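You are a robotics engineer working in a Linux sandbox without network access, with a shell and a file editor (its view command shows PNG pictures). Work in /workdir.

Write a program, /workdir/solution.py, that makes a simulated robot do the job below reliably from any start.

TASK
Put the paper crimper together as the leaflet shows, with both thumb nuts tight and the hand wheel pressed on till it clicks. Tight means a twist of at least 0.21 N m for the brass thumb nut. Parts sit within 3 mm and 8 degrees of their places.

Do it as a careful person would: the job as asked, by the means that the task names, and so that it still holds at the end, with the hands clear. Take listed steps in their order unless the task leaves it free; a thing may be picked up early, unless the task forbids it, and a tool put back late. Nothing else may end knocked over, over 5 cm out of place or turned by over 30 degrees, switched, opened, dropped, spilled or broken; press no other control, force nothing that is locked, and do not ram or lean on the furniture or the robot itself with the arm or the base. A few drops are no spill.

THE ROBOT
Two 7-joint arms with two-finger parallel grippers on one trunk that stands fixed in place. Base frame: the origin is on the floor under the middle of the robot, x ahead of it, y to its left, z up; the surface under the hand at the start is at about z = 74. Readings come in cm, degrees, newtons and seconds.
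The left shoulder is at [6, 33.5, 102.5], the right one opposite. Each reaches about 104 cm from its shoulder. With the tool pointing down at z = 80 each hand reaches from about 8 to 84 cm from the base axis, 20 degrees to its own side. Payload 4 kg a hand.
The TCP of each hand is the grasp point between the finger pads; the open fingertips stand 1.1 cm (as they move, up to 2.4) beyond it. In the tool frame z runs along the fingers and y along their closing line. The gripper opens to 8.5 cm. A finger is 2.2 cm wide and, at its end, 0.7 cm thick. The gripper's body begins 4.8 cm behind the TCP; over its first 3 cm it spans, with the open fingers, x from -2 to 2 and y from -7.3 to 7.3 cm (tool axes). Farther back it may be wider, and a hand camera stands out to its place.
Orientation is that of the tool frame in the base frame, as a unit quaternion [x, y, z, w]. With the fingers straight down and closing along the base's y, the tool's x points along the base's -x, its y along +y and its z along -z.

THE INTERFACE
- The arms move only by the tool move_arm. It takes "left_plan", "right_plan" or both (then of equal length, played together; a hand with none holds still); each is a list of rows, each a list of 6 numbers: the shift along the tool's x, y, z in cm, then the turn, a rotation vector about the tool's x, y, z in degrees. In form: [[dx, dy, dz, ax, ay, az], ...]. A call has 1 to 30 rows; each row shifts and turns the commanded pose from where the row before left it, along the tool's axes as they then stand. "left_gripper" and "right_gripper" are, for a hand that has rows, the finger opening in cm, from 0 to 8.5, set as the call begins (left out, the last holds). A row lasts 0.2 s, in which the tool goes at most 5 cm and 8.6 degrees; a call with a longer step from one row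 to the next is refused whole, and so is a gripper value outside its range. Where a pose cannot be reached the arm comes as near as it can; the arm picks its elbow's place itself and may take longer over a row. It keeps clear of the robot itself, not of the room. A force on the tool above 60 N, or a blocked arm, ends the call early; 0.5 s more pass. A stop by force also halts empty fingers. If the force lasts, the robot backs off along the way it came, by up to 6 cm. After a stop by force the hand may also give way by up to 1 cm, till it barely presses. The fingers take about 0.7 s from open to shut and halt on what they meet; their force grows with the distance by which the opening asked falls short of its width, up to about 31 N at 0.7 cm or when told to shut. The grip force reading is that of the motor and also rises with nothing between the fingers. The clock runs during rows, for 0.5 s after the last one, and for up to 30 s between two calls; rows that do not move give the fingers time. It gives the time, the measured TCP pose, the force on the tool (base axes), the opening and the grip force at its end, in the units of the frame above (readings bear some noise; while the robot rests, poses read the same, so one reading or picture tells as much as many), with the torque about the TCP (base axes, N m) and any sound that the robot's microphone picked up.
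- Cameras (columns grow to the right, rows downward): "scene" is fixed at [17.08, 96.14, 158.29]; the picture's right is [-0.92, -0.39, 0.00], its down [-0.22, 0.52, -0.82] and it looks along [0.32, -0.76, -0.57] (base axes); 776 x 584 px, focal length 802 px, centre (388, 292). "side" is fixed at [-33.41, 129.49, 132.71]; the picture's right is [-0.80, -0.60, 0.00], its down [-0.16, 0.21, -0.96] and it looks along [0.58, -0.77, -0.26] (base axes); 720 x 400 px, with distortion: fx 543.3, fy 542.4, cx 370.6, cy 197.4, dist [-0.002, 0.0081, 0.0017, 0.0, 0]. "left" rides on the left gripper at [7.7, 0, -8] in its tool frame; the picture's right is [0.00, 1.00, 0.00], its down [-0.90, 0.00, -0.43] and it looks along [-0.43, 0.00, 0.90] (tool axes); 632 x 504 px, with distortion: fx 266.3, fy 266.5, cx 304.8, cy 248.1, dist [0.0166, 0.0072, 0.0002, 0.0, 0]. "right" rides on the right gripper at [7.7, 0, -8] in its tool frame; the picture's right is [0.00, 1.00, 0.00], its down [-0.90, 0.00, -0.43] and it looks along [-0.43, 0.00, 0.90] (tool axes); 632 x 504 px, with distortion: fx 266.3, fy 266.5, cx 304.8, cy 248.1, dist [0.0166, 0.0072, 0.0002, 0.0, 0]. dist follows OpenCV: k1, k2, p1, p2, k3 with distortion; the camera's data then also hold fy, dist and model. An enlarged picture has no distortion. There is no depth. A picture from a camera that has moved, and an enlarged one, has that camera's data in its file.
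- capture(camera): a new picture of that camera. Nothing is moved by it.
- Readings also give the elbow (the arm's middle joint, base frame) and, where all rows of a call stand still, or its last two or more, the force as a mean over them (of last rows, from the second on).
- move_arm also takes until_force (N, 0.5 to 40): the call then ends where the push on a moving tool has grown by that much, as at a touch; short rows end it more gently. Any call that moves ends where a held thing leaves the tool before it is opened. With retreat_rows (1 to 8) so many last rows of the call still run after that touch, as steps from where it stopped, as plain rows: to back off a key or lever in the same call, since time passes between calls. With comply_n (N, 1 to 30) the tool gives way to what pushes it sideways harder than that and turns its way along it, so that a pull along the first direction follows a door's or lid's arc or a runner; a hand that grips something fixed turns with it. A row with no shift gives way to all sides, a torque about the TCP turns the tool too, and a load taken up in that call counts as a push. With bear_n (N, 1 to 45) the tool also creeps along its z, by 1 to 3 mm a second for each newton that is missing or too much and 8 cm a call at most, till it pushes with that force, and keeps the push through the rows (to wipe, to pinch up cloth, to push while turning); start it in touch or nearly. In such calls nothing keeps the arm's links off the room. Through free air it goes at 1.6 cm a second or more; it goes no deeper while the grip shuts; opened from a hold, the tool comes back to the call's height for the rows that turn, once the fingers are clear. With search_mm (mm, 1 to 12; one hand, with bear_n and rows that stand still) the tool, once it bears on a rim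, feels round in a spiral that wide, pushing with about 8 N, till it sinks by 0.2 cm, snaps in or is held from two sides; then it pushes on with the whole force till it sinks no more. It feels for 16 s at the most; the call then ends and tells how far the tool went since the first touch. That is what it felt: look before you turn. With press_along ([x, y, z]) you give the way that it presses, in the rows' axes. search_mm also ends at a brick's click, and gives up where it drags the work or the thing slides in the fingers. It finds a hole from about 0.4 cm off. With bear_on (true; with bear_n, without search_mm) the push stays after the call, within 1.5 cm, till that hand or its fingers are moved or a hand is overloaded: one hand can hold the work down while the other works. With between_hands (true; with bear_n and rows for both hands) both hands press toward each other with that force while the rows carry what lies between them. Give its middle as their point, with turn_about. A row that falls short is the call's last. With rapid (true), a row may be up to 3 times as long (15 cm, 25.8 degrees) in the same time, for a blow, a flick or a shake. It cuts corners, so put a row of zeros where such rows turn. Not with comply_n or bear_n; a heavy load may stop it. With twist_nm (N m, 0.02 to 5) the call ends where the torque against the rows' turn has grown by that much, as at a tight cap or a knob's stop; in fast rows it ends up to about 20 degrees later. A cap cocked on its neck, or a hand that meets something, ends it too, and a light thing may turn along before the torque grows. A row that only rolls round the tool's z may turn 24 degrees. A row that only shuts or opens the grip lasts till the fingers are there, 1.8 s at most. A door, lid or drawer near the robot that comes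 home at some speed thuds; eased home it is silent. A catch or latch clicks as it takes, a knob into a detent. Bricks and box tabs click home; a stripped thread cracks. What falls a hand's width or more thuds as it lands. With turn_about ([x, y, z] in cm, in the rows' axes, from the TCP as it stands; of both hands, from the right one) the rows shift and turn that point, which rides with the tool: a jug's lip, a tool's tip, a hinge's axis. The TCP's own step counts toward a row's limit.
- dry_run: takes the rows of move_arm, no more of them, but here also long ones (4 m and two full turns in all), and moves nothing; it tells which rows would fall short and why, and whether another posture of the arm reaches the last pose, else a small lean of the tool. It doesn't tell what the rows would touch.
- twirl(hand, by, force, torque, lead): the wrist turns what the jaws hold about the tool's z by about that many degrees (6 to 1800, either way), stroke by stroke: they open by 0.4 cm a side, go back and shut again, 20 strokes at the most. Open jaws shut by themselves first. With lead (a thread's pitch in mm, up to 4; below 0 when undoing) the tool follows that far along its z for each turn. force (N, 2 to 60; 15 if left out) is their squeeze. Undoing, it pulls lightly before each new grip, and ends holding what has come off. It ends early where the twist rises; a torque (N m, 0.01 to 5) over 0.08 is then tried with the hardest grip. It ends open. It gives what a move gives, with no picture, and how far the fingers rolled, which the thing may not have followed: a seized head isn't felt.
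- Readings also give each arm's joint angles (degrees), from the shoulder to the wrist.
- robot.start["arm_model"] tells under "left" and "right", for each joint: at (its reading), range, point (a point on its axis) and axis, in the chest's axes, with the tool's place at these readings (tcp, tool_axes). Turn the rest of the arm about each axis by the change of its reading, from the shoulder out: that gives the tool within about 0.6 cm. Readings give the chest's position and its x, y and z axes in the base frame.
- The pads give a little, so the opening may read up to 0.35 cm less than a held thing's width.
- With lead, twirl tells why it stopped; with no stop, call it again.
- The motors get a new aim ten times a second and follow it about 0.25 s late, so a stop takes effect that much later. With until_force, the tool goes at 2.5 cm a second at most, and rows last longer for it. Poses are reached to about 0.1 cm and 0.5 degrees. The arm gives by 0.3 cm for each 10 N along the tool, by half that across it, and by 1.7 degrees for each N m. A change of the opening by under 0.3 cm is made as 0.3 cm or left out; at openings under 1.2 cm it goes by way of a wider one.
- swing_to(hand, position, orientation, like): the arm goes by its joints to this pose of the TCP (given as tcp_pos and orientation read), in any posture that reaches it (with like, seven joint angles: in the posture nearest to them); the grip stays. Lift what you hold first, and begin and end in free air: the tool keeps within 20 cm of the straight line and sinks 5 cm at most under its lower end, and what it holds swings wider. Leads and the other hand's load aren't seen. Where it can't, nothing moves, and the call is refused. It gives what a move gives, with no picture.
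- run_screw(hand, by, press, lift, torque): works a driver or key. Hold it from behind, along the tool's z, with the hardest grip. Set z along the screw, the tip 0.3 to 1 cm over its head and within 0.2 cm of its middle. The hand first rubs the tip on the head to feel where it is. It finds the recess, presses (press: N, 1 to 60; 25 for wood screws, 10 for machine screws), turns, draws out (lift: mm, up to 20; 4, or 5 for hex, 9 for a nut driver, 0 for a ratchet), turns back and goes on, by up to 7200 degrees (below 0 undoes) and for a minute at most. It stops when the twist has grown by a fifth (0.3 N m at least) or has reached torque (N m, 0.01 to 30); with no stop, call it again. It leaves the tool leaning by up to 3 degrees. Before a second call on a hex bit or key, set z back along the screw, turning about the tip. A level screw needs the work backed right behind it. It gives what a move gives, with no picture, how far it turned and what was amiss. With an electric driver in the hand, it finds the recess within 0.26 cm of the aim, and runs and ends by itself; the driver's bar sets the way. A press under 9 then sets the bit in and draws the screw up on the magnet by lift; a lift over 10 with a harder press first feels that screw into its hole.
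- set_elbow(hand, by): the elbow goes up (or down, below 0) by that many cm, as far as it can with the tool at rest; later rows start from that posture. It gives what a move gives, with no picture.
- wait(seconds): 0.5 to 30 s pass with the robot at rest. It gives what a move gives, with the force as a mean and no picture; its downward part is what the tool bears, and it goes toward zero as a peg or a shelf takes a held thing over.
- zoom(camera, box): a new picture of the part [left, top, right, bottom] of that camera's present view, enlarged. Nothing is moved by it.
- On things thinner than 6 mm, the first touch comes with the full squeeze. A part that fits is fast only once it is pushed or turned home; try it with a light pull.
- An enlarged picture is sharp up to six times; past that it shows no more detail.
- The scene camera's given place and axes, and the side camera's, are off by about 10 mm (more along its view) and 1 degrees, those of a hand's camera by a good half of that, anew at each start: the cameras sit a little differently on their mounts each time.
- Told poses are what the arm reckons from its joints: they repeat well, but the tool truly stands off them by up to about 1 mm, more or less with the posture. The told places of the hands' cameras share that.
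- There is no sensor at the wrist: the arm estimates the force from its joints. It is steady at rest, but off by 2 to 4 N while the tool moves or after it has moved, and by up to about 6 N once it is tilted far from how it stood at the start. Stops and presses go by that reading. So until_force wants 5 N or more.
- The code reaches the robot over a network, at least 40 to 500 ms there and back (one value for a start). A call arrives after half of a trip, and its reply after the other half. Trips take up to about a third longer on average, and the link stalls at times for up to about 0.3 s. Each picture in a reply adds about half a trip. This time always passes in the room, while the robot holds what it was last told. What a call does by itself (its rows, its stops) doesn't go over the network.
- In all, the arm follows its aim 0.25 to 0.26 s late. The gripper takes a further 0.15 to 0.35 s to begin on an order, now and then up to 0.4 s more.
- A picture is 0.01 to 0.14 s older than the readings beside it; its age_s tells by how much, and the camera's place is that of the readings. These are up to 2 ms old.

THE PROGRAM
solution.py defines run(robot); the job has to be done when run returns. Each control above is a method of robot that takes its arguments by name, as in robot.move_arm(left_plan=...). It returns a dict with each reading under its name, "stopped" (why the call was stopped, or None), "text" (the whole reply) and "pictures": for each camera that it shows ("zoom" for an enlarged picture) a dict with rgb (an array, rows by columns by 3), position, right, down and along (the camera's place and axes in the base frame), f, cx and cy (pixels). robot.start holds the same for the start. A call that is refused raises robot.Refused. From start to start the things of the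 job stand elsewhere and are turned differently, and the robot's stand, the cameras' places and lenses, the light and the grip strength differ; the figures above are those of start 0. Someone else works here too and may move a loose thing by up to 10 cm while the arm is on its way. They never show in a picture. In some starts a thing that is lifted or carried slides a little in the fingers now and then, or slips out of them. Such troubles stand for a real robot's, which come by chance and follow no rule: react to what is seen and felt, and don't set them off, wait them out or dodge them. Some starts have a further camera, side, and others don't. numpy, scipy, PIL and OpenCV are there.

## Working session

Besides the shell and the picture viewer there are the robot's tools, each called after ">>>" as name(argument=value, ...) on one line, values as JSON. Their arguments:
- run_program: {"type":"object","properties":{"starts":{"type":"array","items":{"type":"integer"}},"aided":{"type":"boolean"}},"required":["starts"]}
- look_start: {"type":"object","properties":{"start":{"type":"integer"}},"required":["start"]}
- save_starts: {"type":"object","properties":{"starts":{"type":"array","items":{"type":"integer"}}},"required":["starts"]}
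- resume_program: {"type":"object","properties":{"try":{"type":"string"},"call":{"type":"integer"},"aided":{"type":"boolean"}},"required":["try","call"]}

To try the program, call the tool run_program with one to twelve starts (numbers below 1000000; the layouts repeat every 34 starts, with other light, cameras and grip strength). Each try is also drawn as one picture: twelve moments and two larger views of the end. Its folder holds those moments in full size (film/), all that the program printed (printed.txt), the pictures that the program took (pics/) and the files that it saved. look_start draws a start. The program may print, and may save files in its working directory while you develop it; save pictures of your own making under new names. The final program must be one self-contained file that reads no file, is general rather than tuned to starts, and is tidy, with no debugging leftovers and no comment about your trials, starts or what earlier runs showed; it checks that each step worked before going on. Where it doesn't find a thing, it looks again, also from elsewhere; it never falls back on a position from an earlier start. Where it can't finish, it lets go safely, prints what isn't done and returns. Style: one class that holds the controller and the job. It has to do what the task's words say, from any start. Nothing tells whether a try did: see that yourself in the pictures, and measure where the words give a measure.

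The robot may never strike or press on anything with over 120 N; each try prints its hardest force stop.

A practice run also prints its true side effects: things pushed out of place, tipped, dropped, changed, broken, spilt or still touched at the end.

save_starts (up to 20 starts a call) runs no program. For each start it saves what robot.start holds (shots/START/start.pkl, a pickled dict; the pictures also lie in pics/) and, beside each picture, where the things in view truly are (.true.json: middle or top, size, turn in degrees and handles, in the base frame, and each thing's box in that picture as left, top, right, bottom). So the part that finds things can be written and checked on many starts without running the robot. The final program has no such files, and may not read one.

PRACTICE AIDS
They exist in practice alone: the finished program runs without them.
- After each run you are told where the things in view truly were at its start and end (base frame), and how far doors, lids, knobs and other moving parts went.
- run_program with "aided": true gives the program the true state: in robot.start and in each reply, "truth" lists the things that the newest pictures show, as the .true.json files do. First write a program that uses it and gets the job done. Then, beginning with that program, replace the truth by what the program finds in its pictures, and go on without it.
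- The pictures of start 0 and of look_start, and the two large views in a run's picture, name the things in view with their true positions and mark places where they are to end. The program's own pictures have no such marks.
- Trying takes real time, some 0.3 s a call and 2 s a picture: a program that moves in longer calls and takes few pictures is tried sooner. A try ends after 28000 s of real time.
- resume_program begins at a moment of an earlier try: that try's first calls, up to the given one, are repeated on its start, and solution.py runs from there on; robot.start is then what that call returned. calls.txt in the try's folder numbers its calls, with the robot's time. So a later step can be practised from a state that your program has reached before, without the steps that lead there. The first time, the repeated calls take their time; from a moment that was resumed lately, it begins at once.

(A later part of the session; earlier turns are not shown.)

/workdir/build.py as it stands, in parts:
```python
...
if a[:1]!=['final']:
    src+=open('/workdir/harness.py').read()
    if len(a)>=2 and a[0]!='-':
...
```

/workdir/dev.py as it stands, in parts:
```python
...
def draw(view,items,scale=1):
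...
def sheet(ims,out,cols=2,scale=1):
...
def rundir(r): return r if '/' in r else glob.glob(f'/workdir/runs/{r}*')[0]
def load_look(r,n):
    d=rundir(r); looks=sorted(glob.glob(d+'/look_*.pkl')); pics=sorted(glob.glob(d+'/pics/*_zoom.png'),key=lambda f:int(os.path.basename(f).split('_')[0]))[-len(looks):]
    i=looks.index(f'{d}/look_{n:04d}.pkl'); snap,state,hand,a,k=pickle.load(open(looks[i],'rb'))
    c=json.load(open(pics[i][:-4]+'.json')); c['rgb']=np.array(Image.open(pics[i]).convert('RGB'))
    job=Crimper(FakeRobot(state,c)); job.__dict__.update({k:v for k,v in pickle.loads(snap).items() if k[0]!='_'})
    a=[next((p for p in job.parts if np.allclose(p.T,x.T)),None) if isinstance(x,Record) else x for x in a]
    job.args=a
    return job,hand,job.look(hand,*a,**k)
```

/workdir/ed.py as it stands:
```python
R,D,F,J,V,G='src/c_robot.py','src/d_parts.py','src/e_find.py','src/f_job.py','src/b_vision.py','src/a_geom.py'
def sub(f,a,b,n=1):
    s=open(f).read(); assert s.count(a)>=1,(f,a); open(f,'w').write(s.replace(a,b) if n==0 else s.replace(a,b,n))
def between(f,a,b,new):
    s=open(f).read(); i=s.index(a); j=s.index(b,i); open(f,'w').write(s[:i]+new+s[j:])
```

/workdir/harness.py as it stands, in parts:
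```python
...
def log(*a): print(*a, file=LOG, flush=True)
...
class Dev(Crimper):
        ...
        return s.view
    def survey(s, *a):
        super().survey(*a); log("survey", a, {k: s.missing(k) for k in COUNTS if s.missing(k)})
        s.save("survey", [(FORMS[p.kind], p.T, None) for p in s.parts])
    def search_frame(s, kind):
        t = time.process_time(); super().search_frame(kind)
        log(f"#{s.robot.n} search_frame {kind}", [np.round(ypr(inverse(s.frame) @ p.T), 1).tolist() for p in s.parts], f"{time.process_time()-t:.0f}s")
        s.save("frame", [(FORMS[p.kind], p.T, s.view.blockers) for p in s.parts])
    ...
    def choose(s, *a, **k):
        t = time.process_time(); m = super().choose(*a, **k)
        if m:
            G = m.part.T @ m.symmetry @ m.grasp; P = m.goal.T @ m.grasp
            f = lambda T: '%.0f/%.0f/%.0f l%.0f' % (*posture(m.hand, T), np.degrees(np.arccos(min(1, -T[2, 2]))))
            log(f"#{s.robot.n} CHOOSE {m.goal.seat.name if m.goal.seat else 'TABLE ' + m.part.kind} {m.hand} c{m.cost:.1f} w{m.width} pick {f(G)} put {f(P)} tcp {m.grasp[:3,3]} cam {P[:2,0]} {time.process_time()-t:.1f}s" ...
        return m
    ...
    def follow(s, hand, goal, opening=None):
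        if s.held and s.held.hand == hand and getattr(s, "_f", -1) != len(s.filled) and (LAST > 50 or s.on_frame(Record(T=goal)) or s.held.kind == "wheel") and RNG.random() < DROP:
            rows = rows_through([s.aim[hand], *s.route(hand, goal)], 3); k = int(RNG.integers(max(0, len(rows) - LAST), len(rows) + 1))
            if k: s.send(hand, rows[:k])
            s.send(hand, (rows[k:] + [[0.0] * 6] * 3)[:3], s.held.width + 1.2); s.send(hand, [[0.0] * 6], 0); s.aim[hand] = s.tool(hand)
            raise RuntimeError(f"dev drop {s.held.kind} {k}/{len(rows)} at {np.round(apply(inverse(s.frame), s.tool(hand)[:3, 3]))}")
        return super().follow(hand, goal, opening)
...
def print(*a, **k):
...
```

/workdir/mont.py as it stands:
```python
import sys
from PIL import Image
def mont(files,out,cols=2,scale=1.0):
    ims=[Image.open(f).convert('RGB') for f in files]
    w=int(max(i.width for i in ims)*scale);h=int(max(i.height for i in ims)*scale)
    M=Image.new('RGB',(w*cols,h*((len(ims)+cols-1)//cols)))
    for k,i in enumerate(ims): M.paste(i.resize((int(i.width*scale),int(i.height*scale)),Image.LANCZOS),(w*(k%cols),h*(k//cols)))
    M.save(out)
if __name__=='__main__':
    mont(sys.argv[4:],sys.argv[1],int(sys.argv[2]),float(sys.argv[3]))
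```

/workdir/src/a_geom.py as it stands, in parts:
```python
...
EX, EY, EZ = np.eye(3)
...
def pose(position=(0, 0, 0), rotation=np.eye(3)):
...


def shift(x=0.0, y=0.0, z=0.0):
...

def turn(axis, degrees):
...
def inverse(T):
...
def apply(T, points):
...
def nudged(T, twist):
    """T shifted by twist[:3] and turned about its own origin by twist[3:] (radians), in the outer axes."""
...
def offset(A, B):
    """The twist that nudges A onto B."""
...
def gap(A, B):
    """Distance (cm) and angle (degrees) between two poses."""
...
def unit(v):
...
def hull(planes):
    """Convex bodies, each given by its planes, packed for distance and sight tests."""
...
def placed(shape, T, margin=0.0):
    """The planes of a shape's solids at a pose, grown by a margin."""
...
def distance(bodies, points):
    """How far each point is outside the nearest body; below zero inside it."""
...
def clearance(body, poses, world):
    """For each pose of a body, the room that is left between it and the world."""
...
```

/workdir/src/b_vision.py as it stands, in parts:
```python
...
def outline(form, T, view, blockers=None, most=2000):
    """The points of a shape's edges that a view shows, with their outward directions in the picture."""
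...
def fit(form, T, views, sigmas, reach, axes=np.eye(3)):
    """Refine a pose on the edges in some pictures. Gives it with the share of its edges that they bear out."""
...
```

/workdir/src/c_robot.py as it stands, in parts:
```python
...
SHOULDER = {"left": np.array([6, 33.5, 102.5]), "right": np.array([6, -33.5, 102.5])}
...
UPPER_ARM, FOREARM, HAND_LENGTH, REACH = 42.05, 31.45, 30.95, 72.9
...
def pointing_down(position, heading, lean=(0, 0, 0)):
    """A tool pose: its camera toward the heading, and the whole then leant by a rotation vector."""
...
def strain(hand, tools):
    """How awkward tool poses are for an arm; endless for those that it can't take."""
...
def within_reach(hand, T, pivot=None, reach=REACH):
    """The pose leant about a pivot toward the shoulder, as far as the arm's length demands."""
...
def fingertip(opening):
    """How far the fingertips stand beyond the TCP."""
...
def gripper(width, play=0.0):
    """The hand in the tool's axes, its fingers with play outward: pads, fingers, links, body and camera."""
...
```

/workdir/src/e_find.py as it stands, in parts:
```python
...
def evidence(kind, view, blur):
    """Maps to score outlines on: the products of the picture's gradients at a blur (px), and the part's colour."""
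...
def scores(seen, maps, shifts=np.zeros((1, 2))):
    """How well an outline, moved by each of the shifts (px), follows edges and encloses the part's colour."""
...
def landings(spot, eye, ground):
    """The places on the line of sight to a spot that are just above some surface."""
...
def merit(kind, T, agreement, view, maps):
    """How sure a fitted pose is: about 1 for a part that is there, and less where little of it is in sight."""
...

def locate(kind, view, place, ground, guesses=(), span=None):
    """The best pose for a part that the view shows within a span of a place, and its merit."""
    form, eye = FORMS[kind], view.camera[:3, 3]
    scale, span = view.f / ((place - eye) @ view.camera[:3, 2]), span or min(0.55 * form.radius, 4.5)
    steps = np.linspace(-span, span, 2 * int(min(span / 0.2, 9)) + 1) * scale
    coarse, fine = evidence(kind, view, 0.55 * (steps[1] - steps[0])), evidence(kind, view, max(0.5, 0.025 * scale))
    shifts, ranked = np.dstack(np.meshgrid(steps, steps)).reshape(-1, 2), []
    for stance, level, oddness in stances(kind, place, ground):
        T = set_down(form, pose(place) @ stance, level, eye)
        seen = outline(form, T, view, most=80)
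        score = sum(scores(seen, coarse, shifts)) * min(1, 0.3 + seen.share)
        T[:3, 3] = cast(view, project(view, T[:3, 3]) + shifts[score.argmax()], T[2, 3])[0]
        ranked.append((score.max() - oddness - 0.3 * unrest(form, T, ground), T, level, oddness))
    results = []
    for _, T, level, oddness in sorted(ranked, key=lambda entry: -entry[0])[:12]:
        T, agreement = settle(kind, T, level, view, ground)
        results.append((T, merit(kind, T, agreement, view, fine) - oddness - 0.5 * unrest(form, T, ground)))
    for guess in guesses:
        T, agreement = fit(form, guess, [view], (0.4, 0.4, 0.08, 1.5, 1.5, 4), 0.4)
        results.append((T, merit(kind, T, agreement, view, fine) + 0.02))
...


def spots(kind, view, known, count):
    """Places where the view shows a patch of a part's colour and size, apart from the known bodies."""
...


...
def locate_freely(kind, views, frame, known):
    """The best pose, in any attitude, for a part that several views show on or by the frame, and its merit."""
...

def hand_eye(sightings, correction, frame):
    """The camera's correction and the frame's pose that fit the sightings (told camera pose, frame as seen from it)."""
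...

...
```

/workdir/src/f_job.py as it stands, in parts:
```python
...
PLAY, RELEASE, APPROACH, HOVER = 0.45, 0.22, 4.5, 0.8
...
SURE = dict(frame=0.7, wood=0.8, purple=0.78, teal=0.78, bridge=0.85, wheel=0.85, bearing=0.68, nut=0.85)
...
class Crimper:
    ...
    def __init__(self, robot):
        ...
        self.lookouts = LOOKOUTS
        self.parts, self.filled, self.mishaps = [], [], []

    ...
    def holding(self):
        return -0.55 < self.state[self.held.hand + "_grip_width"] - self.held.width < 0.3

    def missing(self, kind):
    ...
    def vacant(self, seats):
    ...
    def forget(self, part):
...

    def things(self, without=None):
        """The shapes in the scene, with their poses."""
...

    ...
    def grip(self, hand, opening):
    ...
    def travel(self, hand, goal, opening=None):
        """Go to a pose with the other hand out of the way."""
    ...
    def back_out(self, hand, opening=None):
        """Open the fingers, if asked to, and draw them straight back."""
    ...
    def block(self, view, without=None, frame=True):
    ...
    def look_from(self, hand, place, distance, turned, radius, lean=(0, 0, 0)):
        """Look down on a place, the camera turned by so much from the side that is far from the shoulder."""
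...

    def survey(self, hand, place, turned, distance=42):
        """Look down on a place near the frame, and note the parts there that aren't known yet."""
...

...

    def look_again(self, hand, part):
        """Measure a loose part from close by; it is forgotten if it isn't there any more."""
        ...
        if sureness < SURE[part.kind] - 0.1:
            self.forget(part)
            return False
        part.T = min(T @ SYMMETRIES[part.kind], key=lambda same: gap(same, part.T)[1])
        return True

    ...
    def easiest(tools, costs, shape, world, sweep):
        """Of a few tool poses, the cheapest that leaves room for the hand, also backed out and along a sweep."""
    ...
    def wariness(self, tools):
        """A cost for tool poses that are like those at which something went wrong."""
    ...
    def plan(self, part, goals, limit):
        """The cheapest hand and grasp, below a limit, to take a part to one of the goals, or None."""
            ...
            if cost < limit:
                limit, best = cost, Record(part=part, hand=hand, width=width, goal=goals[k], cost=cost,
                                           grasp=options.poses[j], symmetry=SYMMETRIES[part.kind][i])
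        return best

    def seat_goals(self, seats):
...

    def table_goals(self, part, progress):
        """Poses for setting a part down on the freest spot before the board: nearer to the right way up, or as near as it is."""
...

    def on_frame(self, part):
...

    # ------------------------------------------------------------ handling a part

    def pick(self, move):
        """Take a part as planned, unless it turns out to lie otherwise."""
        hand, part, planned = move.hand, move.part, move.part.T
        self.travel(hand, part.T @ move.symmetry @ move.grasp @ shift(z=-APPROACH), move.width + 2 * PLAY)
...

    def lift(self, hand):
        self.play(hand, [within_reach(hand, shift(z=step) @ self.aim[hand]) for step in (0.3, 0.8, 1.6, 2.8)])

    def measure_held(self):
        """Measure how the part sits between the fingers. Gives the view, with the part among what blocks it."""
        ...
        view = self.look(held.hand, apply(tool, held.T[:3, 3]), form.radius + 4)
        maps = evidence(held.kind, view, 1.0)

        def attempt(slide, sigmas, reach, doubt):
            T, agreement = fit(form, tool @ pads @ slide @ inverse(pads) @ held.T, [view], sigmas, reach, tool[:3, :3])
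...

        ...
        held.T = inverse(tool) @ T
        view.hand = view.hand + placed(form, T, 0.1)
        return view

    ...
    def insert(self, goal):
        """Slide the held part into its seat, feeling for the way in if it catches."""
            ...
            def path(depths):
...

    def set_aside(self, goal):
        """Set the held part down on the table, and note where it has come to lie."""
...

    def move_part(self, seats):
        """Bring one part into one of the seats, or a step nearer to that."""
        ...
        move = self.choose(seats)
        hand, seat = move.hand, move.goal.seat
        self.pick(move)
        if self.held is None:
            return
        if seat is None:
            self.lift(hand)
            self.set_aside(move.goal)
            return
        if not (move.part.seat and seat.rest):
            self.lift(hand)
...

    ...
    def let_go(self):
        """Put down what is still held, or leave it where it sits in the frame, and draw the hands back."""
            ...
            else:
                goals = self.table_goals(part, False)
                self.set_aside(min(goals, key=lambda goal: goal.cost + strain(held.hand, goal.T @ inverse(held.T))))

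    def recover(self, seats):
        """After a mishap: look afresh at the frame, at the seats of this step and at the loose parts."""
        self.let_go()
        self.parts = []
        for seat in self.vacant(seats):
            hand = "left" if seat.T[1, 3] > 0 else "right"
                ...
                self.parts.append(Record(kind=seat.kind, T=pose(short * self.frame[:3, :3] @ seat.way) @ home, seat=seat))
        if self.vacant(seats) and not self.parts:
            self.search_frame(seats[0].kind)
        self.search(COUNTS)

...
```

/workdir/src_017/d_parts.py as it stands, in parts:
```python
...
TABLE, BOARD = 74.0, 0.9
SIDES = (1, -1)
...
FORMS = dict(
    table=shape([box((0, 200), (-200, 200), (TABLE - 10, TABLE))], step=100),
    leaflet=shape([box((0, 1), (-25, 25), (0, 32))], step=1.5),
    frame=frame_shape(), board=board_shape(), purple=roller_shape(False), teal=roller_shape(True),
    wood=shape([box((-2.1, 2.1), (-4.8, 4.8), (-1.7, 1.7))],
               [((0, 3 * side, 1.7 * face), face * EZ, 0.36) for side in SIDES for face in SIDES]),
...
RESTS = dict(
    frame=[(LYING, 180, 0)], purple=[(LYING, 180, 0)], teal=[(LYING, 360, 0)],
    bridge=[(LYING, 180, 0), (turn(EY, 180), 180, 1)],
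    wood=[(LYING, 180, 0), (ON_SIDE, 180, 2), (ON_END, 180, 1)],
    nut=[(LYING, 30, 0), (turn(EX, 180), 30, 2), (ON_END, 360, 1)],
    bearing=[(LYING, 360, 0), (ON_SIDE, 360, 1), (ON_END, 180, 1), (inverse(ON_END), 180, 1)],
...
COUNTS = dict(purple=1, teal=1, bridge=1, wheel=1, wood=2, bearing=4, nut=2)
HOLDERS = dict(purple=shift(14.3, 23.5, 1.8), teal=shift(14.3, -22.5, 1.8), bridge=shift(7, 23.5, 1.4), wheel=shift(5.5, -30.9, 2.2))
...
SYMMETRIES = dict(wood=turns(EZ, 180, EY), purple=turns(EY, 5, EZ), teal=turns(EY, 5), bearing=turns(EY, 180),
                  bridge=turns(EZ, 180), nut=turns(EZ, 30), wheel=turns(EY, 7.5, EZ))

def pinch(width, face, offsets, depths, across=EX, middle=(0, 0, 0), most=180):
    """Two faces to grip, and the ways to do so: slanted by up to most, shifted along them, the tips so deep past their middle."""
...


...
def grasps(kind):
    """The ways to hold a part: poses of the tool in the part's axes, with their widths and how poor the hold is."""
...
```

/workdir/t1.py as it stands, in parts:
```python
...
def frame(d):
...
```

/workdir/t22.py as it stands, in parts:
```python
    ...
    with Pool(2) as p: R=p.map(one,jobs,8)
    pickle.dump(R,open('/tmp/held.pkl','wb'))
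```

```bash
cd /workdir && python3 mont.py v/a.png 3 0.8 runs/018_start39/ov_0051_held.jpg runs/018_start40/ov_0033_held.jpg runs/018_start42/ov_0046_held.jpg runs/017_start8/ov_0036_held.jpg runs/017_start10/ov_0189_held.jpg runs/018_start41/ov_0238_held.jpg; grep -B12 "^#33 held" runs/018_start40/log.txt | cut -c1-200
```

```text
#22 CHOOSE front wooden block left c0.1 w4.2 pick 53/9/44 l0 put 64/-57/62 l0 tcp [ 0.   -0.   -1.04] cam [-0. -1.] 0.4s
  #23 t80.0  lplan=10 lgripper=5.1 p[57.12, 22.06, 82.16] F[0.9, 0.3, 0.9] M[-0.03, 0.2, 0.07] w5.13 g0.1  
#24 look_again wood True [ 57.04  22.1   76.69  -0.02  -0.13 -93.8 ] moved [ 0.01  0.    0.09 -0.11  0.06 -0.03]
  #25 t82.2  lplan=1 p[57.01, 22.11, 80.78] F[0.6, 1.8, -0.3] M[-0.13, 0.19, 0.08] w5.13 g0.1  
  #26 t84.2  lplan=5 until_force=10 p[57.07, 22.16, 77.69] F[0.4, 1.2, -1.1] M[0.02, 0.12, 0.25] w5.13 g0.0  
  #27 t86.3  lplan=3 lgripper=0.0 p[57.08, 22.16, 77.73] F[0.4, 0.6, -0.8] M[0.02, 0.11, 0.16] w4.2 g28.5  
  #28 t87.6  lplan=4 p[57.06, 22.13, 80.49] F[0.2, -0.1, -1.2] M[0.03, 0.17, 0.06] w4.2 g28.5  
  #29 t93.0  lplan=23 p[59.0, -1.59, 81.25] F[0.1, -0.3, -1.4] M[-0.02, 0.14, 0.39] w4.2 g28.9  
  #30 t94.6  lplan=3 lgripper=5.4 p[58.99, -1.61, 81.34] F[0.4, -0.2, -0.4] M[0.03, 0.17, 0.3] w5.39 g0.0  
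  #31 t96.3  lplan=1 lgripper=0.0 p[58.98, -1.61, 81.34] F[0.3, -0.2, -0.3] M[0.06, 0.15, 0.27] w4.2 g28.4  
PRINT Looking again, because dev drop wood 23/23 at [-6. -0.  6.]
  #32 t100.5  lplan=18 p[46.59, -1.57, 78.95] F[-4.3, 5.3, 24.3] M[-0.03, 0.34, 0.29] w4.2 g28.7  
#33 held wood score 0.42 moved [ 0.14 -0.05  0.98 -0.2  13.03 -0.53]
```

View /workdir/v/a.png

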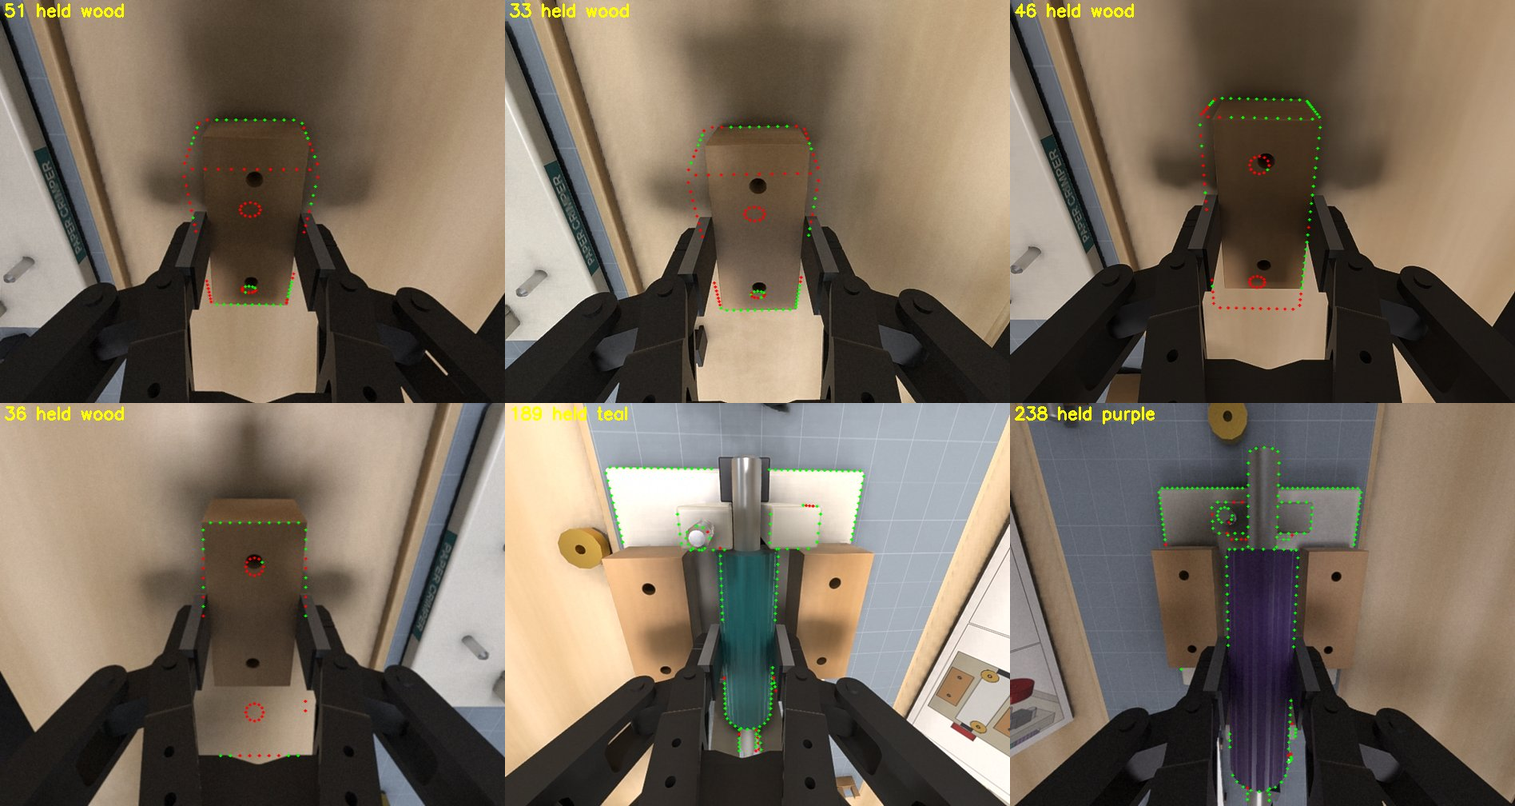

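```bash
cd /workdir && cp -r src src_018 && cat > /tmp/e1.py <<'E'
import sys; sys.path.insert(0,'/workdir')
from ed import *
# ---- finding
sub(F,'''def locate(kind, view, place, ground, guesses=(), span=None):''','''def likeliest(kind, results, views):
    """The best of some poses with their merits. A nut's boss is brass on brass, so it earns too little where it faces the camera."""
    def bonus(T):
        return np.mean([np.clip(2 * T[:3, 2] @ unit(T[:3, 3] - view.camera[:3, 3]), 0, 1) for view in views])

    return max(results, key=lambda result: result[1] + 0.17 * (kind == "nut") * bonus(result[0]))


def locate(kind, view, place, ground, guesses=(), span=None):''')
between(F,'''    for guess in guesses:
        T, agreement = fit(form, guess''','''def spots(''','''    for guess, (rise, tilt, trust) in product(guesses, ((0.08, 1.5, 0.02), (0.25, 5, -0.04))):
        T, agreement = fit(form, guess, [view], (0.4, 0.4, rise, tilt, tilt, 4), 0.4)
        results.append((T, merit(kind, T, agreement, view, fine) + trust))
    return likeliest(kind, results, [view])


''')
between(F,'''    results = []
    for _, T in sorted(ranked, key=lambda entry: -entry[0])[:25]:''','''def hand_eye(''','''
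    def refine(T):
        for reach in (0.7, 0.25):
            T, agreement = fit(form, T, views, (1, 1, 1, 15, 15, 15), reach)
        sunk = max(0, -distance(known, apply(T, form.skin)).min() - 0.15)
        return T, np.sort([merit(kind, T, agreement, *pair) for pair in zip(views, fine)])[1:].mean() - 0.5 * sunk

    results = [refine(T) for _, T in sorted(ranked, key=lambda entry: -entry[0])[:25]]
    for k, jolt in enumerate(np.random.default_rng(0).normal(0, np.repeat([0.3, 0.12], 3), (40, 6))):
        results.append(refine(nudged(likeliest(kind, results, views)[0], jolt) @ turn(np.eye(4, 3)[k % 4], 180)))
    return likeliest(kind, results, views)


''')
# ---- job
sub(J,'''self.parts, self.filled, self.mishaps = [], [], []''','''self.parts, self.filled, self.mishaps, self.decoys = [], [], [], []''')
sub(J,'''return -0.55 < self.state[self.held.hand + "_grip_width"] - self.held.width < 0.3''','''return -0.55 < self.state[self.held.hand + "_grip_width"] - self.held.width < self.held.slack''')
sub(J,'''    def things(self, without=None):''','''    def over_frame(self, T, margin=0.0):
        return (np.abs(apply(inverse(self.frame), T[:3, 3])[:2]) - margin < (8, 9.3)).all()

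    def things(self, without=None):''')
between(J,'''    def survey(self, hand''','''    def look_again(''','''    def survey(self, hand, place, turned, distance=42, caution=0.1):
        """Look down on a place near the frame, and note the parts there that aren't known yet."""
        view = self.look_from(hand, apply(self.board, (*place, 0)), distance, turned, 0.52 * distance)
        for kind in filter(self.missing, COUNTS):
            known = [(form, T) for form, T in self.things() if form is FORMS[kind] or (kind == "bridge" and form is FORMS["frame"])]
            masked = hull(view.hand + [planes for form, T in known for planes in placed(form, T, 0.5)])
            for spot in spots(kind, view, masked, self.missing(kind) + 2):
                if self.missing(kind):
                    guesses, ground = [self.board @ HOLDERS[kind]] if kind in HOLDERS else [], self.world(near=spot)
                    T, sureness = likeliest(kind, [locate(kind, view, place, ground, guesses)
                                                   for place in landings(spot, view.camera[:3, 3], ground)], [view])
                    # Shadows in the frame pass for parts easily, and so do places that have misled before.
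                    sureness -= 0.2 * self.over_frame(T) + 0.1 * sum(gap(T, decoy)[0] < 1.5 for decoy in self.decoys)
                    if sureness > SURE[kind] + caution and all(gap(T, other)[0] > 1.5 for _, other in self.things()[4:]):
                        self.parts.append(Record(kind=kind, T=T, seat=None))
                        self.block(view)

    def search(self, kinds):
        """Look from one place after another until no part of these kinds is missing; at first only clear finds count."""
        for caution, lookout in product((0.1, 0), self.lookouts):
            if any(self.missing(kind) for kind in kinds):
                self.survey(*lookout, caution=caution)

    def search_frame(self, kind):
        """Look at the frame from three sides for parts that have fallen onto it."""
        views = [self.look_from(hand, self.frame[:3, 3] + 4 * EZ, 30, turned, 17, lean) for hand, turned, lean in (
            ("left", 1, -0.5 * EX), ("left", 0, -0.5 * EY), ("right", 1, 0.5 * EX))]
        while self.missing(kind):
            T, sureness = locate_freely(kind, views, self.frame, self.world(near=self.frame[:3, 3]).bodies)
            if sureness < SURE[kind]:
                break
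            self.parts.append(Record(kind=kind, T=T, seat=None))
            for view in views:
                self.block(view)

''')
sub(J,'''            self.forget(part)
            return False''','''            self.forget(part)
            self.decoys.append(part.T)
            return False''')
sub(J,'''Record(part=part, hand=hand, width=width, goal=goals[k], cost=cost,
                                           grasp=options.poses[j], symmetry=SYMMETRIES[part.kind][i])
        return best
''','''Record(part=part, hand=hand, width=width, goal=goals[k], cost=cost, play=PLAY, slack=0.3,
                                           grasp=options.poses[j], pick=SYMMETRIES[part.kind][i] @ options.poses[j])
        return best

    def plan_rescue(self, part, limit):
        """The cheapest way, below a limit, just to get hold of a part: also askew, by its very top or with little play. Or None."""
        options, form, random, best = grasps(part.kind), FORMS[part.kind], np.random.default_rng(len(self.mishaps)), None
        n, world = 40000, self.world(part, part.T[:3, 3])
        j, same = random.integers(len(options.poses), size=n), random.choice(SYMMETRIES[part.kind], n)
        skew, slides, skews = random.normal(0, 0.2, (n, 3)) * random.random((n, 1)), *np.tile(np.eye(4), (2, n, 1, 1))
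        slides[:, :3, 3] = np.c_[random.normal(0, 0.25, n), np.zeros(n), -random.exponential(0.25, n)]
        skews[:, :3, :3] = Rotation.from_rotvec(skew).as_matrix()
        skews[:, :3, 3] = 1.6 * (EZ - skews[:, :3, 2])
        picks = same @ options.poses[j] @ slides @ skews
        tools = part.T @ picks
        strains = np.array([np.maximum(strain(hand, tools), strain(hand, tools @ shift(z=-APPROACH))) for hand in SHOULDER])
        costs = options.costs[j] + strains.min(0) + self.wariness(tools) + (skew[:, ::2] ** 2).sum(1) / 0.04 - 2 * slides[:, 2, 3]
        for k in np.argsort(costs):
            if costs[k] >= limit:
                break
            width, skin = options.widths[j[k]], apply(inverse(picks[k]), form.skin)
            pinched = skin[(np.abs(skin[:, 0]) < 1.05) & (skin[:, 2] < fingertip(width))]
            bite = min(fingertip(width) - pinched[side * pinched[:, 1] > 0.3 * width, 2].min(initial=9) for side in SIDES)
            for margin, penalty in ((PLAY, 0), (RELEASE, 1.5)) if bite > 0.3 else ():
                play, cost = max(np.abs(pinched[:, 1]).max() - width / 2, 0) + margin, costs[k] + penalty + (0.6 / bite) ** 2
                hand = gripper(width, round(play, 1))
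                if cost < limit and distance(world.bodies, apply(tools[k], hand.points)).min() > 0.1:
                    cost = self.easiest(tools[k:k + 1], np.array([cost]), hand, world, [2.5 * EZ])[0]
                    if cost < limit and distance(gripper(round(width + 2 * play, 1)).bodies, skin).min() > 0.1:
                        limit, best = cost, Record(part=part, hand=list(SHOULDER)[strains[:, k].argmin()], width=width, goal=None,
                                                   cost=cost, play=play, slack=2 * play, pick=picks[k],
                                                   grasp=options.poses[j[k]] @ slides[k])
        return best
''')
between(J,'''    def table_goals(''','''    # ------------------------------------------------------------ handling a part''','''    def free_spot(self, part=None):
        """The place on the table before the board that is farthest from other parts."""
        others = [other.T[:3, 3] for other in self.parts if other is not part] + [np.zeros(3)]
        return max(apply(self.board, [(-18, y, 0) for y in (0, -5, 5, -10, 10)]),
                   key=lambda spot: min(np.linalg.norm(others - spot, axis=1).min(), 11))

    def turning_goals(self, part):
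        """Poses for setting a part down on the table nearer to the right way up."""
        spot, goals = self.free_spot(part), []
        for rest, _, regrasps in RESTS[part.kind]:
            if regrasps < nearest_rest(part.kind, part.T)[1]:
                angles = [7.5] + [15] * (regrasps == 0) + [60, 67.5, 75] * (part.kind == "bridge")
                tips = [(EX, 0)] + [(axis, side * angle) for axis in (EX, EY) for side in SIDES for angle in angles]
                for (axis, angle), yaw in product(tips, range(0, 360, 45)):
                    T = pose(spot) @ turn(EZ, yaw) @ turn(axis, angle) @ rest
                    corners = apply(T, FORMS[part.kind].corners)
                    if np.ptp(corners[:, 0]) < 13:
                        goals.append(Record(T=shift(z=TABLE - corners[:, 2].min()) @ T, sweep=3 * EZ, seat=None,
                                            cost=3 * regrasps + min(0.1 * abs(angle), 1 + 0.04 * abs(angle))))
        return goals

    def choose(self, seats):
        """The next move: a part straight to a seat, else turned over on the table, else out into the open or out of the way."""
        loose = [part for part in self.parts if part.kind == seats[0].kind]
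        fallen = [part for part in loose if self.over_frame(part.T, 1)]
        neighbours = [other for other in self.parts if other.kind != seats[0].kind and any(
            gap(other.T, part.T)[0] < FORMS[other.kind].radius + FORMS[part.kind].radius + 2 for part in loose)]
        for parts, aim in [*product((fallen, loose), ("seat", "turn", "rescue")), (neighbours, "rescue")]:
            best = None
            for part in parts:
                limit = best.cost if best else 14 if aim == "seat" else 20
                if aim == "rescue":
                    best = self.plan_rescue(part, limit) or best
                else:
                    goals = self.seat_goals([part.seat] if part.seat else seats) if aim == "seat" else self.turning_goals(part)
                    best = goals and self.plan(part, goals, limit) or best
            if best:
                return best
        self.decoys += [part.T for part in loose]
        self.parts = []
        raise RuntimeError(f"no {seats[0].name} is found within reach")

''')
between(J,'''        hand, part, planned = move.hand''','''    def lift(self''','''        hand, part, planned, opening = move.hand, move.part, move.part.T, move.width + 2 * move.play
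        self.travel(hand, part.T @ move.pick @ shift(z=-APPROACH), opening)
        if not self.look_again(hand, part) or gap(planned, part.T)[0] > 1 or gap(planned, part.T)[1] > 15:
            return
        tool = within_reach(hand, part.T @ move.pick, reach=REACH + 0.3)
        if clearance(gripper(move.width, move.play), tool[None], self.world(part, tool[:3, 3]))[0] < 0.02:
            return
        self.reach(hand, within_reach(hand, tool @ shift(z=-3), reach=REACH + 0.3))
        if self.play(hand, [tool @ shift(z=-step) for step in (2, 1, 0.5, 0.25, 0)], until_force=10):
            self.grip(hand, 0)
            self.held = Record(hand=hand, kind=part.kind, width=move.width, slack=move.slack, T=inverse(move.grasp))
        if self.held is None or not self.holding():
            self.mishaps.append(tool)
            self.decoys.append(part.T)
            self.back_out(hand, opening)
            raise RuntimeError(f"the fingers missed the {part.kind}")
        self.forget(part)

''')
between(J,'''        def attempt(slide, sigmas, reach, doubt):''','''        view.hand = view.hand + placed(form, T, 0.1)''','''        expected = len(outline(form, tool @ held.T, view, view.blockers).points) + 1

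        def attempt(slide, sigmas, reach, doubt):
            T, agreement = fit(form, tool @ pads @ slide @ inverse(pads) @ held.T, [view], sigmas, reach, tool[:3, :3])
            seen = outline(form, T, view, view.blockers)
            edge, colour = scores(seen, maps)
            return (0.4 * agreement + 0.6 * edge[0] + 0.15 * colour[0] - 0.45) * min(len(seen.points) / expected, 1) ** 0.5 - doubt, T

        results = [attempt(np.eye(4), (0.1, 0.1, 0.06, 0.3, 0.4, 0.3), 0.3, 0)]
        for slides in (product((0, -0.5, 0.5), (0, 0.5), (0, -10, 10)), product((0, -1, 1), (-0.7, 0, 1, 1.7, 2.4), (0, -20, 20))):
            results += [attempt(shift(x, 0, z) @ turn(EY, angle), (0.5, 0.1, 0.5, 0.5, 8, 0.5), 0.5, 0.04) for x, z, angle in slides]
            held.score, T = max(results, key=lambda result: result[0])
            if held.score > 0.22:
                break
        held.T = inverse(tool) @ T
''')
sub(J,'''        maps = evidence(held.kind, view, 1.0)

        expected''','''        maps = evidence(held.kind, view, 1.0)
        expected''')
between(J,'''    def set_aside(self, goal):''','''    def move_part(''','''    def lowered(self, tools):
        """Tool poses let down until the held part meets the table, or the fingers nearly do; and how high the part is then."""
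        corners = apply(self.held.T, FORMS[self.held.kind].corners)
        part, hand = ((tools[:, 2, :3] @ points.T).min(1) for points in (corners, gripper(self.held.width, PLAY).points))
        tools = tools.copy()
        tools[:, 2, 3] = TABLE - np.minimum(part, hand - 0.15)
        return tools, tools[:, 2, 3] + part - TABLE

    def set_aside(self, tool):
        """Set the held part down on the table with the tool in that pose, and note where it has come to lie."""
        held = self.held
        self.travel(held.hand, shift(z=3) @ tool)
        self.measure_held()
        home = self.lowered(self.tool(held.hand)[None])[0][0]
        self.play(held.hand, [shift(z=z) @ home for z in (1.5, 1, 0.7, 0.5, 0.35, 0.2, 0.1, 0, -0.1)], until_force=7)
        self.back_out(held.hand, held.width + 2 * PLAY)
        self.parts.append(Record(kind=held.kind, T=home @ held.T, seat=None))
        self.look_again(held.hand, self.parts[-1])

    def put_down(self):
        """Set the held part down on the table as gently and as well as the hold on it allows."""
        self.measure_held()
        held, spot, leans = self.held, self.free_spot(), np.arange(-0.9, 1, 0.1)
        tools = np.array([pointing_down(spot, heading, (x, y, 0)) for heading, x, y in product(range(0, 360, 30), leans, leans)])
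        tools[:, :3, 3] -= tools[:, :3, :3] @ held.T[:3, 3]
        tools, fall = self.lowered(tools)
        tilt, regrasps = nearest_rest(held.kind, tools @ held.T)
        depth = np.ptp(tools[:, 0, :3] @ apply(held.T, FORMS[held.kind].corners).T, axis=1)
        costs = strain(held.hand, tools) + 3 * fall + 0.2 * tilt + 2 * regrasps + 20 * (depth > 13)
        index = self.easiest(tools, costs, gripper(held.width, PLAY), self.world(near=spot), np.tile(3 * EZ, (len(tools), 1)))[1]
        if index is None:
            raise RuntimeError(f"there is no room for the {held.kind}")
        self.set_aside(tools[index])

''')
between(J,'''        hand, seat = move.hand, move.goal.seat
        self.pick(move)''','''        if not (move.part.seat and seat.rest):''','''        self.pick(move)
        if self.held is None:
            return
        if move.goal is None or move.goal.seat is None:
            self.lift(move.hand)
            return self.put_down() if move.goal is None else self.set_aside(move.goal.T @ move.grasp)
        hand, seat = move.hand, move.goal.seat
''')
sub(J,'''                goals = self.table_goals(part, False)
                self.set_aside(min(goals, key=lambda goal: goal.cost + strain(held.hand, goal.T @ inverse(held.T))))
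''','''                self.put_down()
''')
sub(J,'''        self.let_go()
        self.parts = []
''','''        hands = np.array([self.tool(hand)[:2, 3] for hand in SHOULDER])
        self.parts = [part for part in self.parts if not self.over_frame(part.T, 1)
                      and np.linalg.norm(hands - part.T[:2, 3], axis=1).min() > FORMS[part.kind].radius + 10]
        self.let_go()
''')
sub(J,'''        if self.vacant(seats) and not self.parts:
''','''        if self.missing(seats[0].kind):
''')
sub(D,'''def pinch(width''','''def nearest_rest(kind, poses):
    """For poses of a part: their tilt from the nearest way to rest, and how many regrasps that way needs."""
    cosines = np.array([(poses[..., 2, :3] @ (rest @ SYMMETRIES[kind])[:, 2, :3].T).max(-1) for rest, _, _ in RESTS[kind]])
    return np.degrees(np.arccos(np.clip(cosines.max(0), -1, 1))), np.array([rest[2] for rest in RESTS[kind]])[cosines.argmax(0)]


def pinch(width''')
H='harness.py'
sub(H,'''    def survey(s, *a):
        super().survey(*a); log("survey", a,''','''    def survey(s, *a, **k):
        super().survey(*a, **k); log("survey", a, k,''')
sub(H,'''for p in s.parts], f"{time''','''for p in s.parts if p.kind == kind], f"{time''')
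sub(H,'''G = m.part.T @ m.symmetry @ m.grasp; P = m.goal.T @ m.grasp''','''G = m.part.T @ m.pick; P = m.goal.T @ m.grasp if m.goal else G''')
sub(H,'''{m.goal.seat.name if m.goal.seat else 'TABLE ' + m.part.kind}''','''{'RESCUE ' + m.part.kind + ' play %.2f' % m.play if not m.goal else m.goal.seat.name if m.goal.seat else 'TABLE ' + m.part.kind}''')
sub(H,'''s.on_frame(Record(T=goal))''','''s.over_frame(goal, 2)''')
E
python3 /tmp/e1.py && python3 build.py && sed -i 's/def load_look(r,n):/def load_look(r,n):/' dev.py && grep -n "def measure_held" -A28 src/f_job.py
```

```text
466:    def measure_held(self):
467-        """Measure how the part sits between the fingers. Gives the view, with the part among what blocks it."""
468-        held, tool = self.held, self.tool(self.held.hand)
469-        form, pads = FORMS[held.kind], shift(z=fingertip(held.width) - 0.6)
470-        view = self.look(held.hand, apply(tool, held.T[:3, 3]), form.radius + 4)
471-        maps = evidence(held.kind, view, 1.0)
472-        expected = len(outline(form, tool @ held.T, view, view.blockers).points) + 1
473-
474-        def attempt(slide, sigmas, reach, doubt):
475-            T, agreement = fit(form, tool @ pads @ slide @ inverse(pads) @ held.T, [view], sigmas, reach, tool[:3, :3])
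476-            seen = outline(form, T, view, view.blockers)
477-            edge, colour = scores(seen, maps)
478-            return (0.4 * agreement + 0.6 * edge[0] + 0.15 * colour[0] - 0.45) * min(len(seen.points) / expected, 1) ** 0.5 - doubt, T
479-
480-        results = [attempt(np.eye(4), (0.1, 0.1, 0.06, 0.3, 0.4, 0.3), 0.3, 0)]
481-        for slides in (product((0, -0.5, 0.5), (0, 0.5), (0, -10, 10)), product((0, -1, 1), (-0.7, 0, 1, 1.7, 2.4), (0, -20, 20))):
482-            results += [attempt(shift(x, 0, z) @ turn(EY, angle), (0.5, 0.1, 0.5, 0.5, 8, 0.5), 0.5, 0.04) for x, z, angle in slides]
483-            held.score, T = max(results, key=lambda result: result[0])
484-            if held.score > 0.22:
485-                break
486-        held.T = inverse(tool) @ T
487-        view.hand = view.hand + placed(form, T, 0.1)
488-        return view
489-
490-    def line_up(self, goal):
491-        """Measure the frame and the held part in one picture. Gives the tool's pose with the part in its seat."""
492-        seat = self.frame_in(self.measure_held()) @ goal.seat.T
493-        homes = seat @ SYMMETRIES[self.held.kind] @ inverse(self.held.T)
494-        return min(homes, key=lambda home: gap(home, self.tool(self.held.hand))[1])
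```

```bash
cd /workdir && export OMP_NUM_THREADS=1 OPENBLAS_NUM_THREADS=1 && cat > t23.py <<'E'
from dev import *
from multiprocessing import Pool
R=pickle.load(open('/tmp/held.pkl','rb')); s=lambda h:0.4*h['a']+0.6*h['e']; J=[]
for a,H in R:
    far=[h for h in H[1:] if np.abs(h['d'][:3]-H[0]['d'][:3]).max()>0.25 or abs(h['d'][4])>3]
    if far and s(max(far,key=s))-s(H[0])>0.02: J.append(a)
def one(a):
    job,hand,view=load_look(a[0],a[1]); old=job.held.T; bl=view.blockers; job.measure_held()
    return f"{a[0][5:]} {a[1]} k{a[2]} {a[3][:16]} {a[4]} {job.held.score:.2f} {(offset(old,job.held.T)*np.repeat([1,57.3],3))[[0,2,4]].round(2)}", draw(view,[(FORMS[job.held.kind],job.tool(hand)@job.held.T,bl)]) if job.held.score<0.3 or abs(offset(old,job.held.T)[2])>1 else None
with Pool(2) as p: O=p.map(one,J)
for o in O: print(o[0], '*' if o[1] is not None else '')
sheet([o[1] for o in O if o[1] is not None][:12],'v/a.png',4,0.6)
E
time python3 t23.py
```

```text
012_start0 125 k1 teal roller 3.0 0.37 [-0.06  0.44  0.2 ] 
012_start0 232 k1 TABLE nut 2.7 0.56 [0.22 0.25 3.06] 
012_start1 48 k2 front wooden blo 4.2 0.48 [-0.02  0.52  0.2 ] 
012_start1 82 k1 purple roller 3.0 0.22 [0.43 0.45 1.49] *
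012_start1 87 k2 purple roller 3.0 0.28 [-0.59 -0.01 -5.81] *
012_start1 125 k2 lower right bear 2.2 0.38 [-0.02 -0.01 -0.  ] 
012_start1 198 k2 upper left beari 3.7 0.38 [ 0.17 -0.33 -0.84] 
012_start1 330 k2 hand wheel 4.4 0.50 [0.05 0.04 2.51] 
012_start2 115 k1 teal roller 3.0 0.38 [-0.17  0.4  -0.39] 
012_start2 120 k2 teal roller 3.0 0.39 [ 0.22 -0.47  3.02] 
012_start2 174 k1 bridge 4.8 0.55 [-0.2   0.11 -0.08] 
012_start3 196 k1 TABLE wood 3.4 0.39 [0.21 2.8  0.35] *
017_start10 189 k2 teal roller 3.0 0.39 [ 0.01  0.07 -0.75] 
017_start10 212 k1 upper right bear 3.7 0.51 [-0.21  0.04 -0.58] 
017_start10 349 k2 hand wheel 4.4 0.30 [-0.02 -0.01 -0.  ] *
017_start11 149 k1 upper left beari 2.2 0.48 [ -0.04  -0.05 -18.28] 
017_start13 35 k1 front wooden blo 4.2 0.38 [-0.14  2.15  0.17] *
017_start14 155 k2 lower right bear 3.7 0.38 [-0.17 -1.41 22.71] *
017_start15 445 k2 hand wheel 4.4 0.33 [-0.18  0.21  1.45] 
017_start4 123 k2 lower right bear 3.7 0.40 [ 0.06 -0.    0.08] 
017_start4 211 k2 upper right bear 3.7 0.42 [ 0.07 -0.02  0.08] 
017_start5 61 k1 TABLE wood 4.2 0.28 [ -1.8    0.84 -14.09] *
017_start5 149 k2 lower left beari 3.7 0.45 [-0.05  0.08  2.51] 
017_start5 284 k1 bridge 4.8 0.52 [0.17 0.52 0.24] 
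017_start5 354 k1 right thumb nut 2.7 0.45 [-0.12  0.35  3.37] 
017_start5 357 k2 right thumb nut 2.7 0.51 [-0.01  0.14  4.27] 
017_start6 181 k2 lower right bear 3.7 0.41 [ 0.01 -0.04 -0.03] 
017_start6 356 k2 hand wheel 4.4 0.35 [-0.3   0.37  0.32] 
017_start7 264 k2 hand wheel 4.4 0.45 [-0.01 -0.01 -0.03] 
017_start8 36 k1 rear wooden bloc 4.2 0.45 [0.09 2.07 0.4 ] *
017_start9 114 k1 lower right bear 3.7 0.38 [-0.09 -0.06  0.05] 
017_start9 120 k2 lower right bear 3.7 0.40 [ 0.62 -0.41 16.33] 
017_start9 250 k1 TABLE bearing 3.7 0.53 [ 0.05  0.04 -0.22] 
018_start34 121 k2 teal roller 3.0 0.38 [-0.08  0.    0.12] 
018_start34 161 k1 upper left beari 2.2 0.51 [-0.05  0.18 11.43] 
018_start35 102 k2 lower left beari 3.7 0.52 [ 0.17 -0.24 -2.17] 
018_start35 149 k1 lower right bear 3.7 0.41 [ 0.06 -0.03  0.05] 
018_start36 304 k1 upper right bear 2.2 0.44 [-0.03  0.03  1.29] 
018_start36 309 k2 upper right bear 2.2 0.35 [ 0.06 -0.19 -3.62] 
018_start37 505 k1 TABLE nut 2.7 0.44 [ 0.15 -0.   -0.08] 
018_start38 67 k1 front wooden blo 4.2 0.53 [-0.02  0.55 -0.52] 
018_start38 110 k1 TABLE wood 3.4 0.45 [ 0.05  0.51 -0.4 ] 
018_start38 169 k1 lower right bear 3.7 0.45 [ 0.01 -0.03  0.16] 
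018_start39 51 k1 front wooden blo 4.2 0.39 [-0.07  2.08 -0.03] *
018_start40 33 k1 front wooden blo 4.2 0.47 [-0.09  2.11 -0.44] *
018_start40 204 k1 upper left beari 2.2 0.49 [ 0.24 -0.04 -2.87] 
018_start40 387 k1 TABLE nut 2.7 0.45 [-0.22  0.28 -4.82] 
018_start41 39 k1 front wooden blo 4.2 0.43 [0.18 2.04 0.2 ] *
018_start41 238 k1 purple roller 3.0 0.40 [ 0.1  -0.98 -6.41] 
018_start41 345 k2 lower right bear 2.2 0.44 [ 0.09 -0.13  4.22] 
018_start42 46 k1 rear wooden bloc 4.2 0.36 [0.11 1.9  0.53] *
018_start42 105 k1 rear wooden bloc 4.2 0.38 [0.22 2.23 0.14] *
018_start42 140 k1 rear wooden bloc 4.2 0.51 [ 0.05  0.46 -0.75] 
018_start42 273 k1 teal roller 3.0 0.38 [-0.64  0.22  1.2 ] 
018_start43 108 k2 lower right bear 3.7 0.35 [-0.02 -0.05 -0.03] 
018_start43 338 k2 upper right bear 3.7 0.44 [ 0.06 -0.01 -0.03] 
real	0m16.561s
user	0m29.906s
sys	0m0.900s
```

```bash
cd /workdir && grep -n "within reach" -B1 runs/01[78]*/log.txt | grep found | grep -v PRINT | cut -c1-260 | awk -F'[/-]' '{c[$2]++; if (c[$2]<=2) print}'
```

```text
runs/017_start8/log.txt-95-  found [('wood', [9.5, -2.0, 2.5, -0.3, 28.1, 0.1], False)]
runs/017_start8/log.txt-111-  found [('wood', [9.5, -2.0, 2.5, -0.2, 28.1, 0.1], False)]
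runs/018_start35/log.txt-305-  found [('bearing', [2.6, 4.4, 5.3, -138.6, -0.6, -91.2], False)]
runs/018_start35/log.txt-325-  found [('bearing', [2.6, 4.4, 5.3, -138.7, -0.9, -91.1], False)]
runs/018_start38/log.txt-273-  found [('bearing', [2.5, 0.3, 2.5, -26.7, 90.0, -26.2], False)]
runs/018_start38/log.txt-295-  found [('bearing', [2.5, -0.2, 3.3, -89.9, 0.0, 89.8], False)]
runs/018_start39/log.txt-142-  found [('purple', [20.6, 3.8, 0.6, 0.0, 0.0, -4.0], False)]
runs/018_start39/log.txt-175-  found [('purple', [20.7, 3.8, 0.6, -0.0, 0.0, -3.5], False)]
runs/018_start41/log.txt-118-  found [('wood', [11.9, -0.3, 2.0, 144.1, 89.6, -35.4], False)]
runs/018_start41/log.txt-141-  found [('wood', [11.8, -0.3, 2.1, 127.3, 89.6, -52.3], False)]
runs/018_start42/log.txt-368-  found [('bearing', [2.4, 3.7, 3.2, -89.9, -0.0, 95.0], False)]
runs/018_start42/log.txt-390-  found [('bearing', [2.5, 3.0, 4.2, 90.0, -33.4, 90.2], False)]
runs/018_start43/log.txt-320-  found [('bearing', [-2.5, 2.5, 3.3, 96.3, 72.6, 95.8], False)]
runs/018_start44/log.txt-67-  found [('wood', [3.8, -2.2, 4.1, -179.8, 40.5, -157.2], False)]
runs/018_start44/log.txt-90-  found [('wood', [3.8, -2.2, 4.1, -180.0, -40.4, 22.6], False)]
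```

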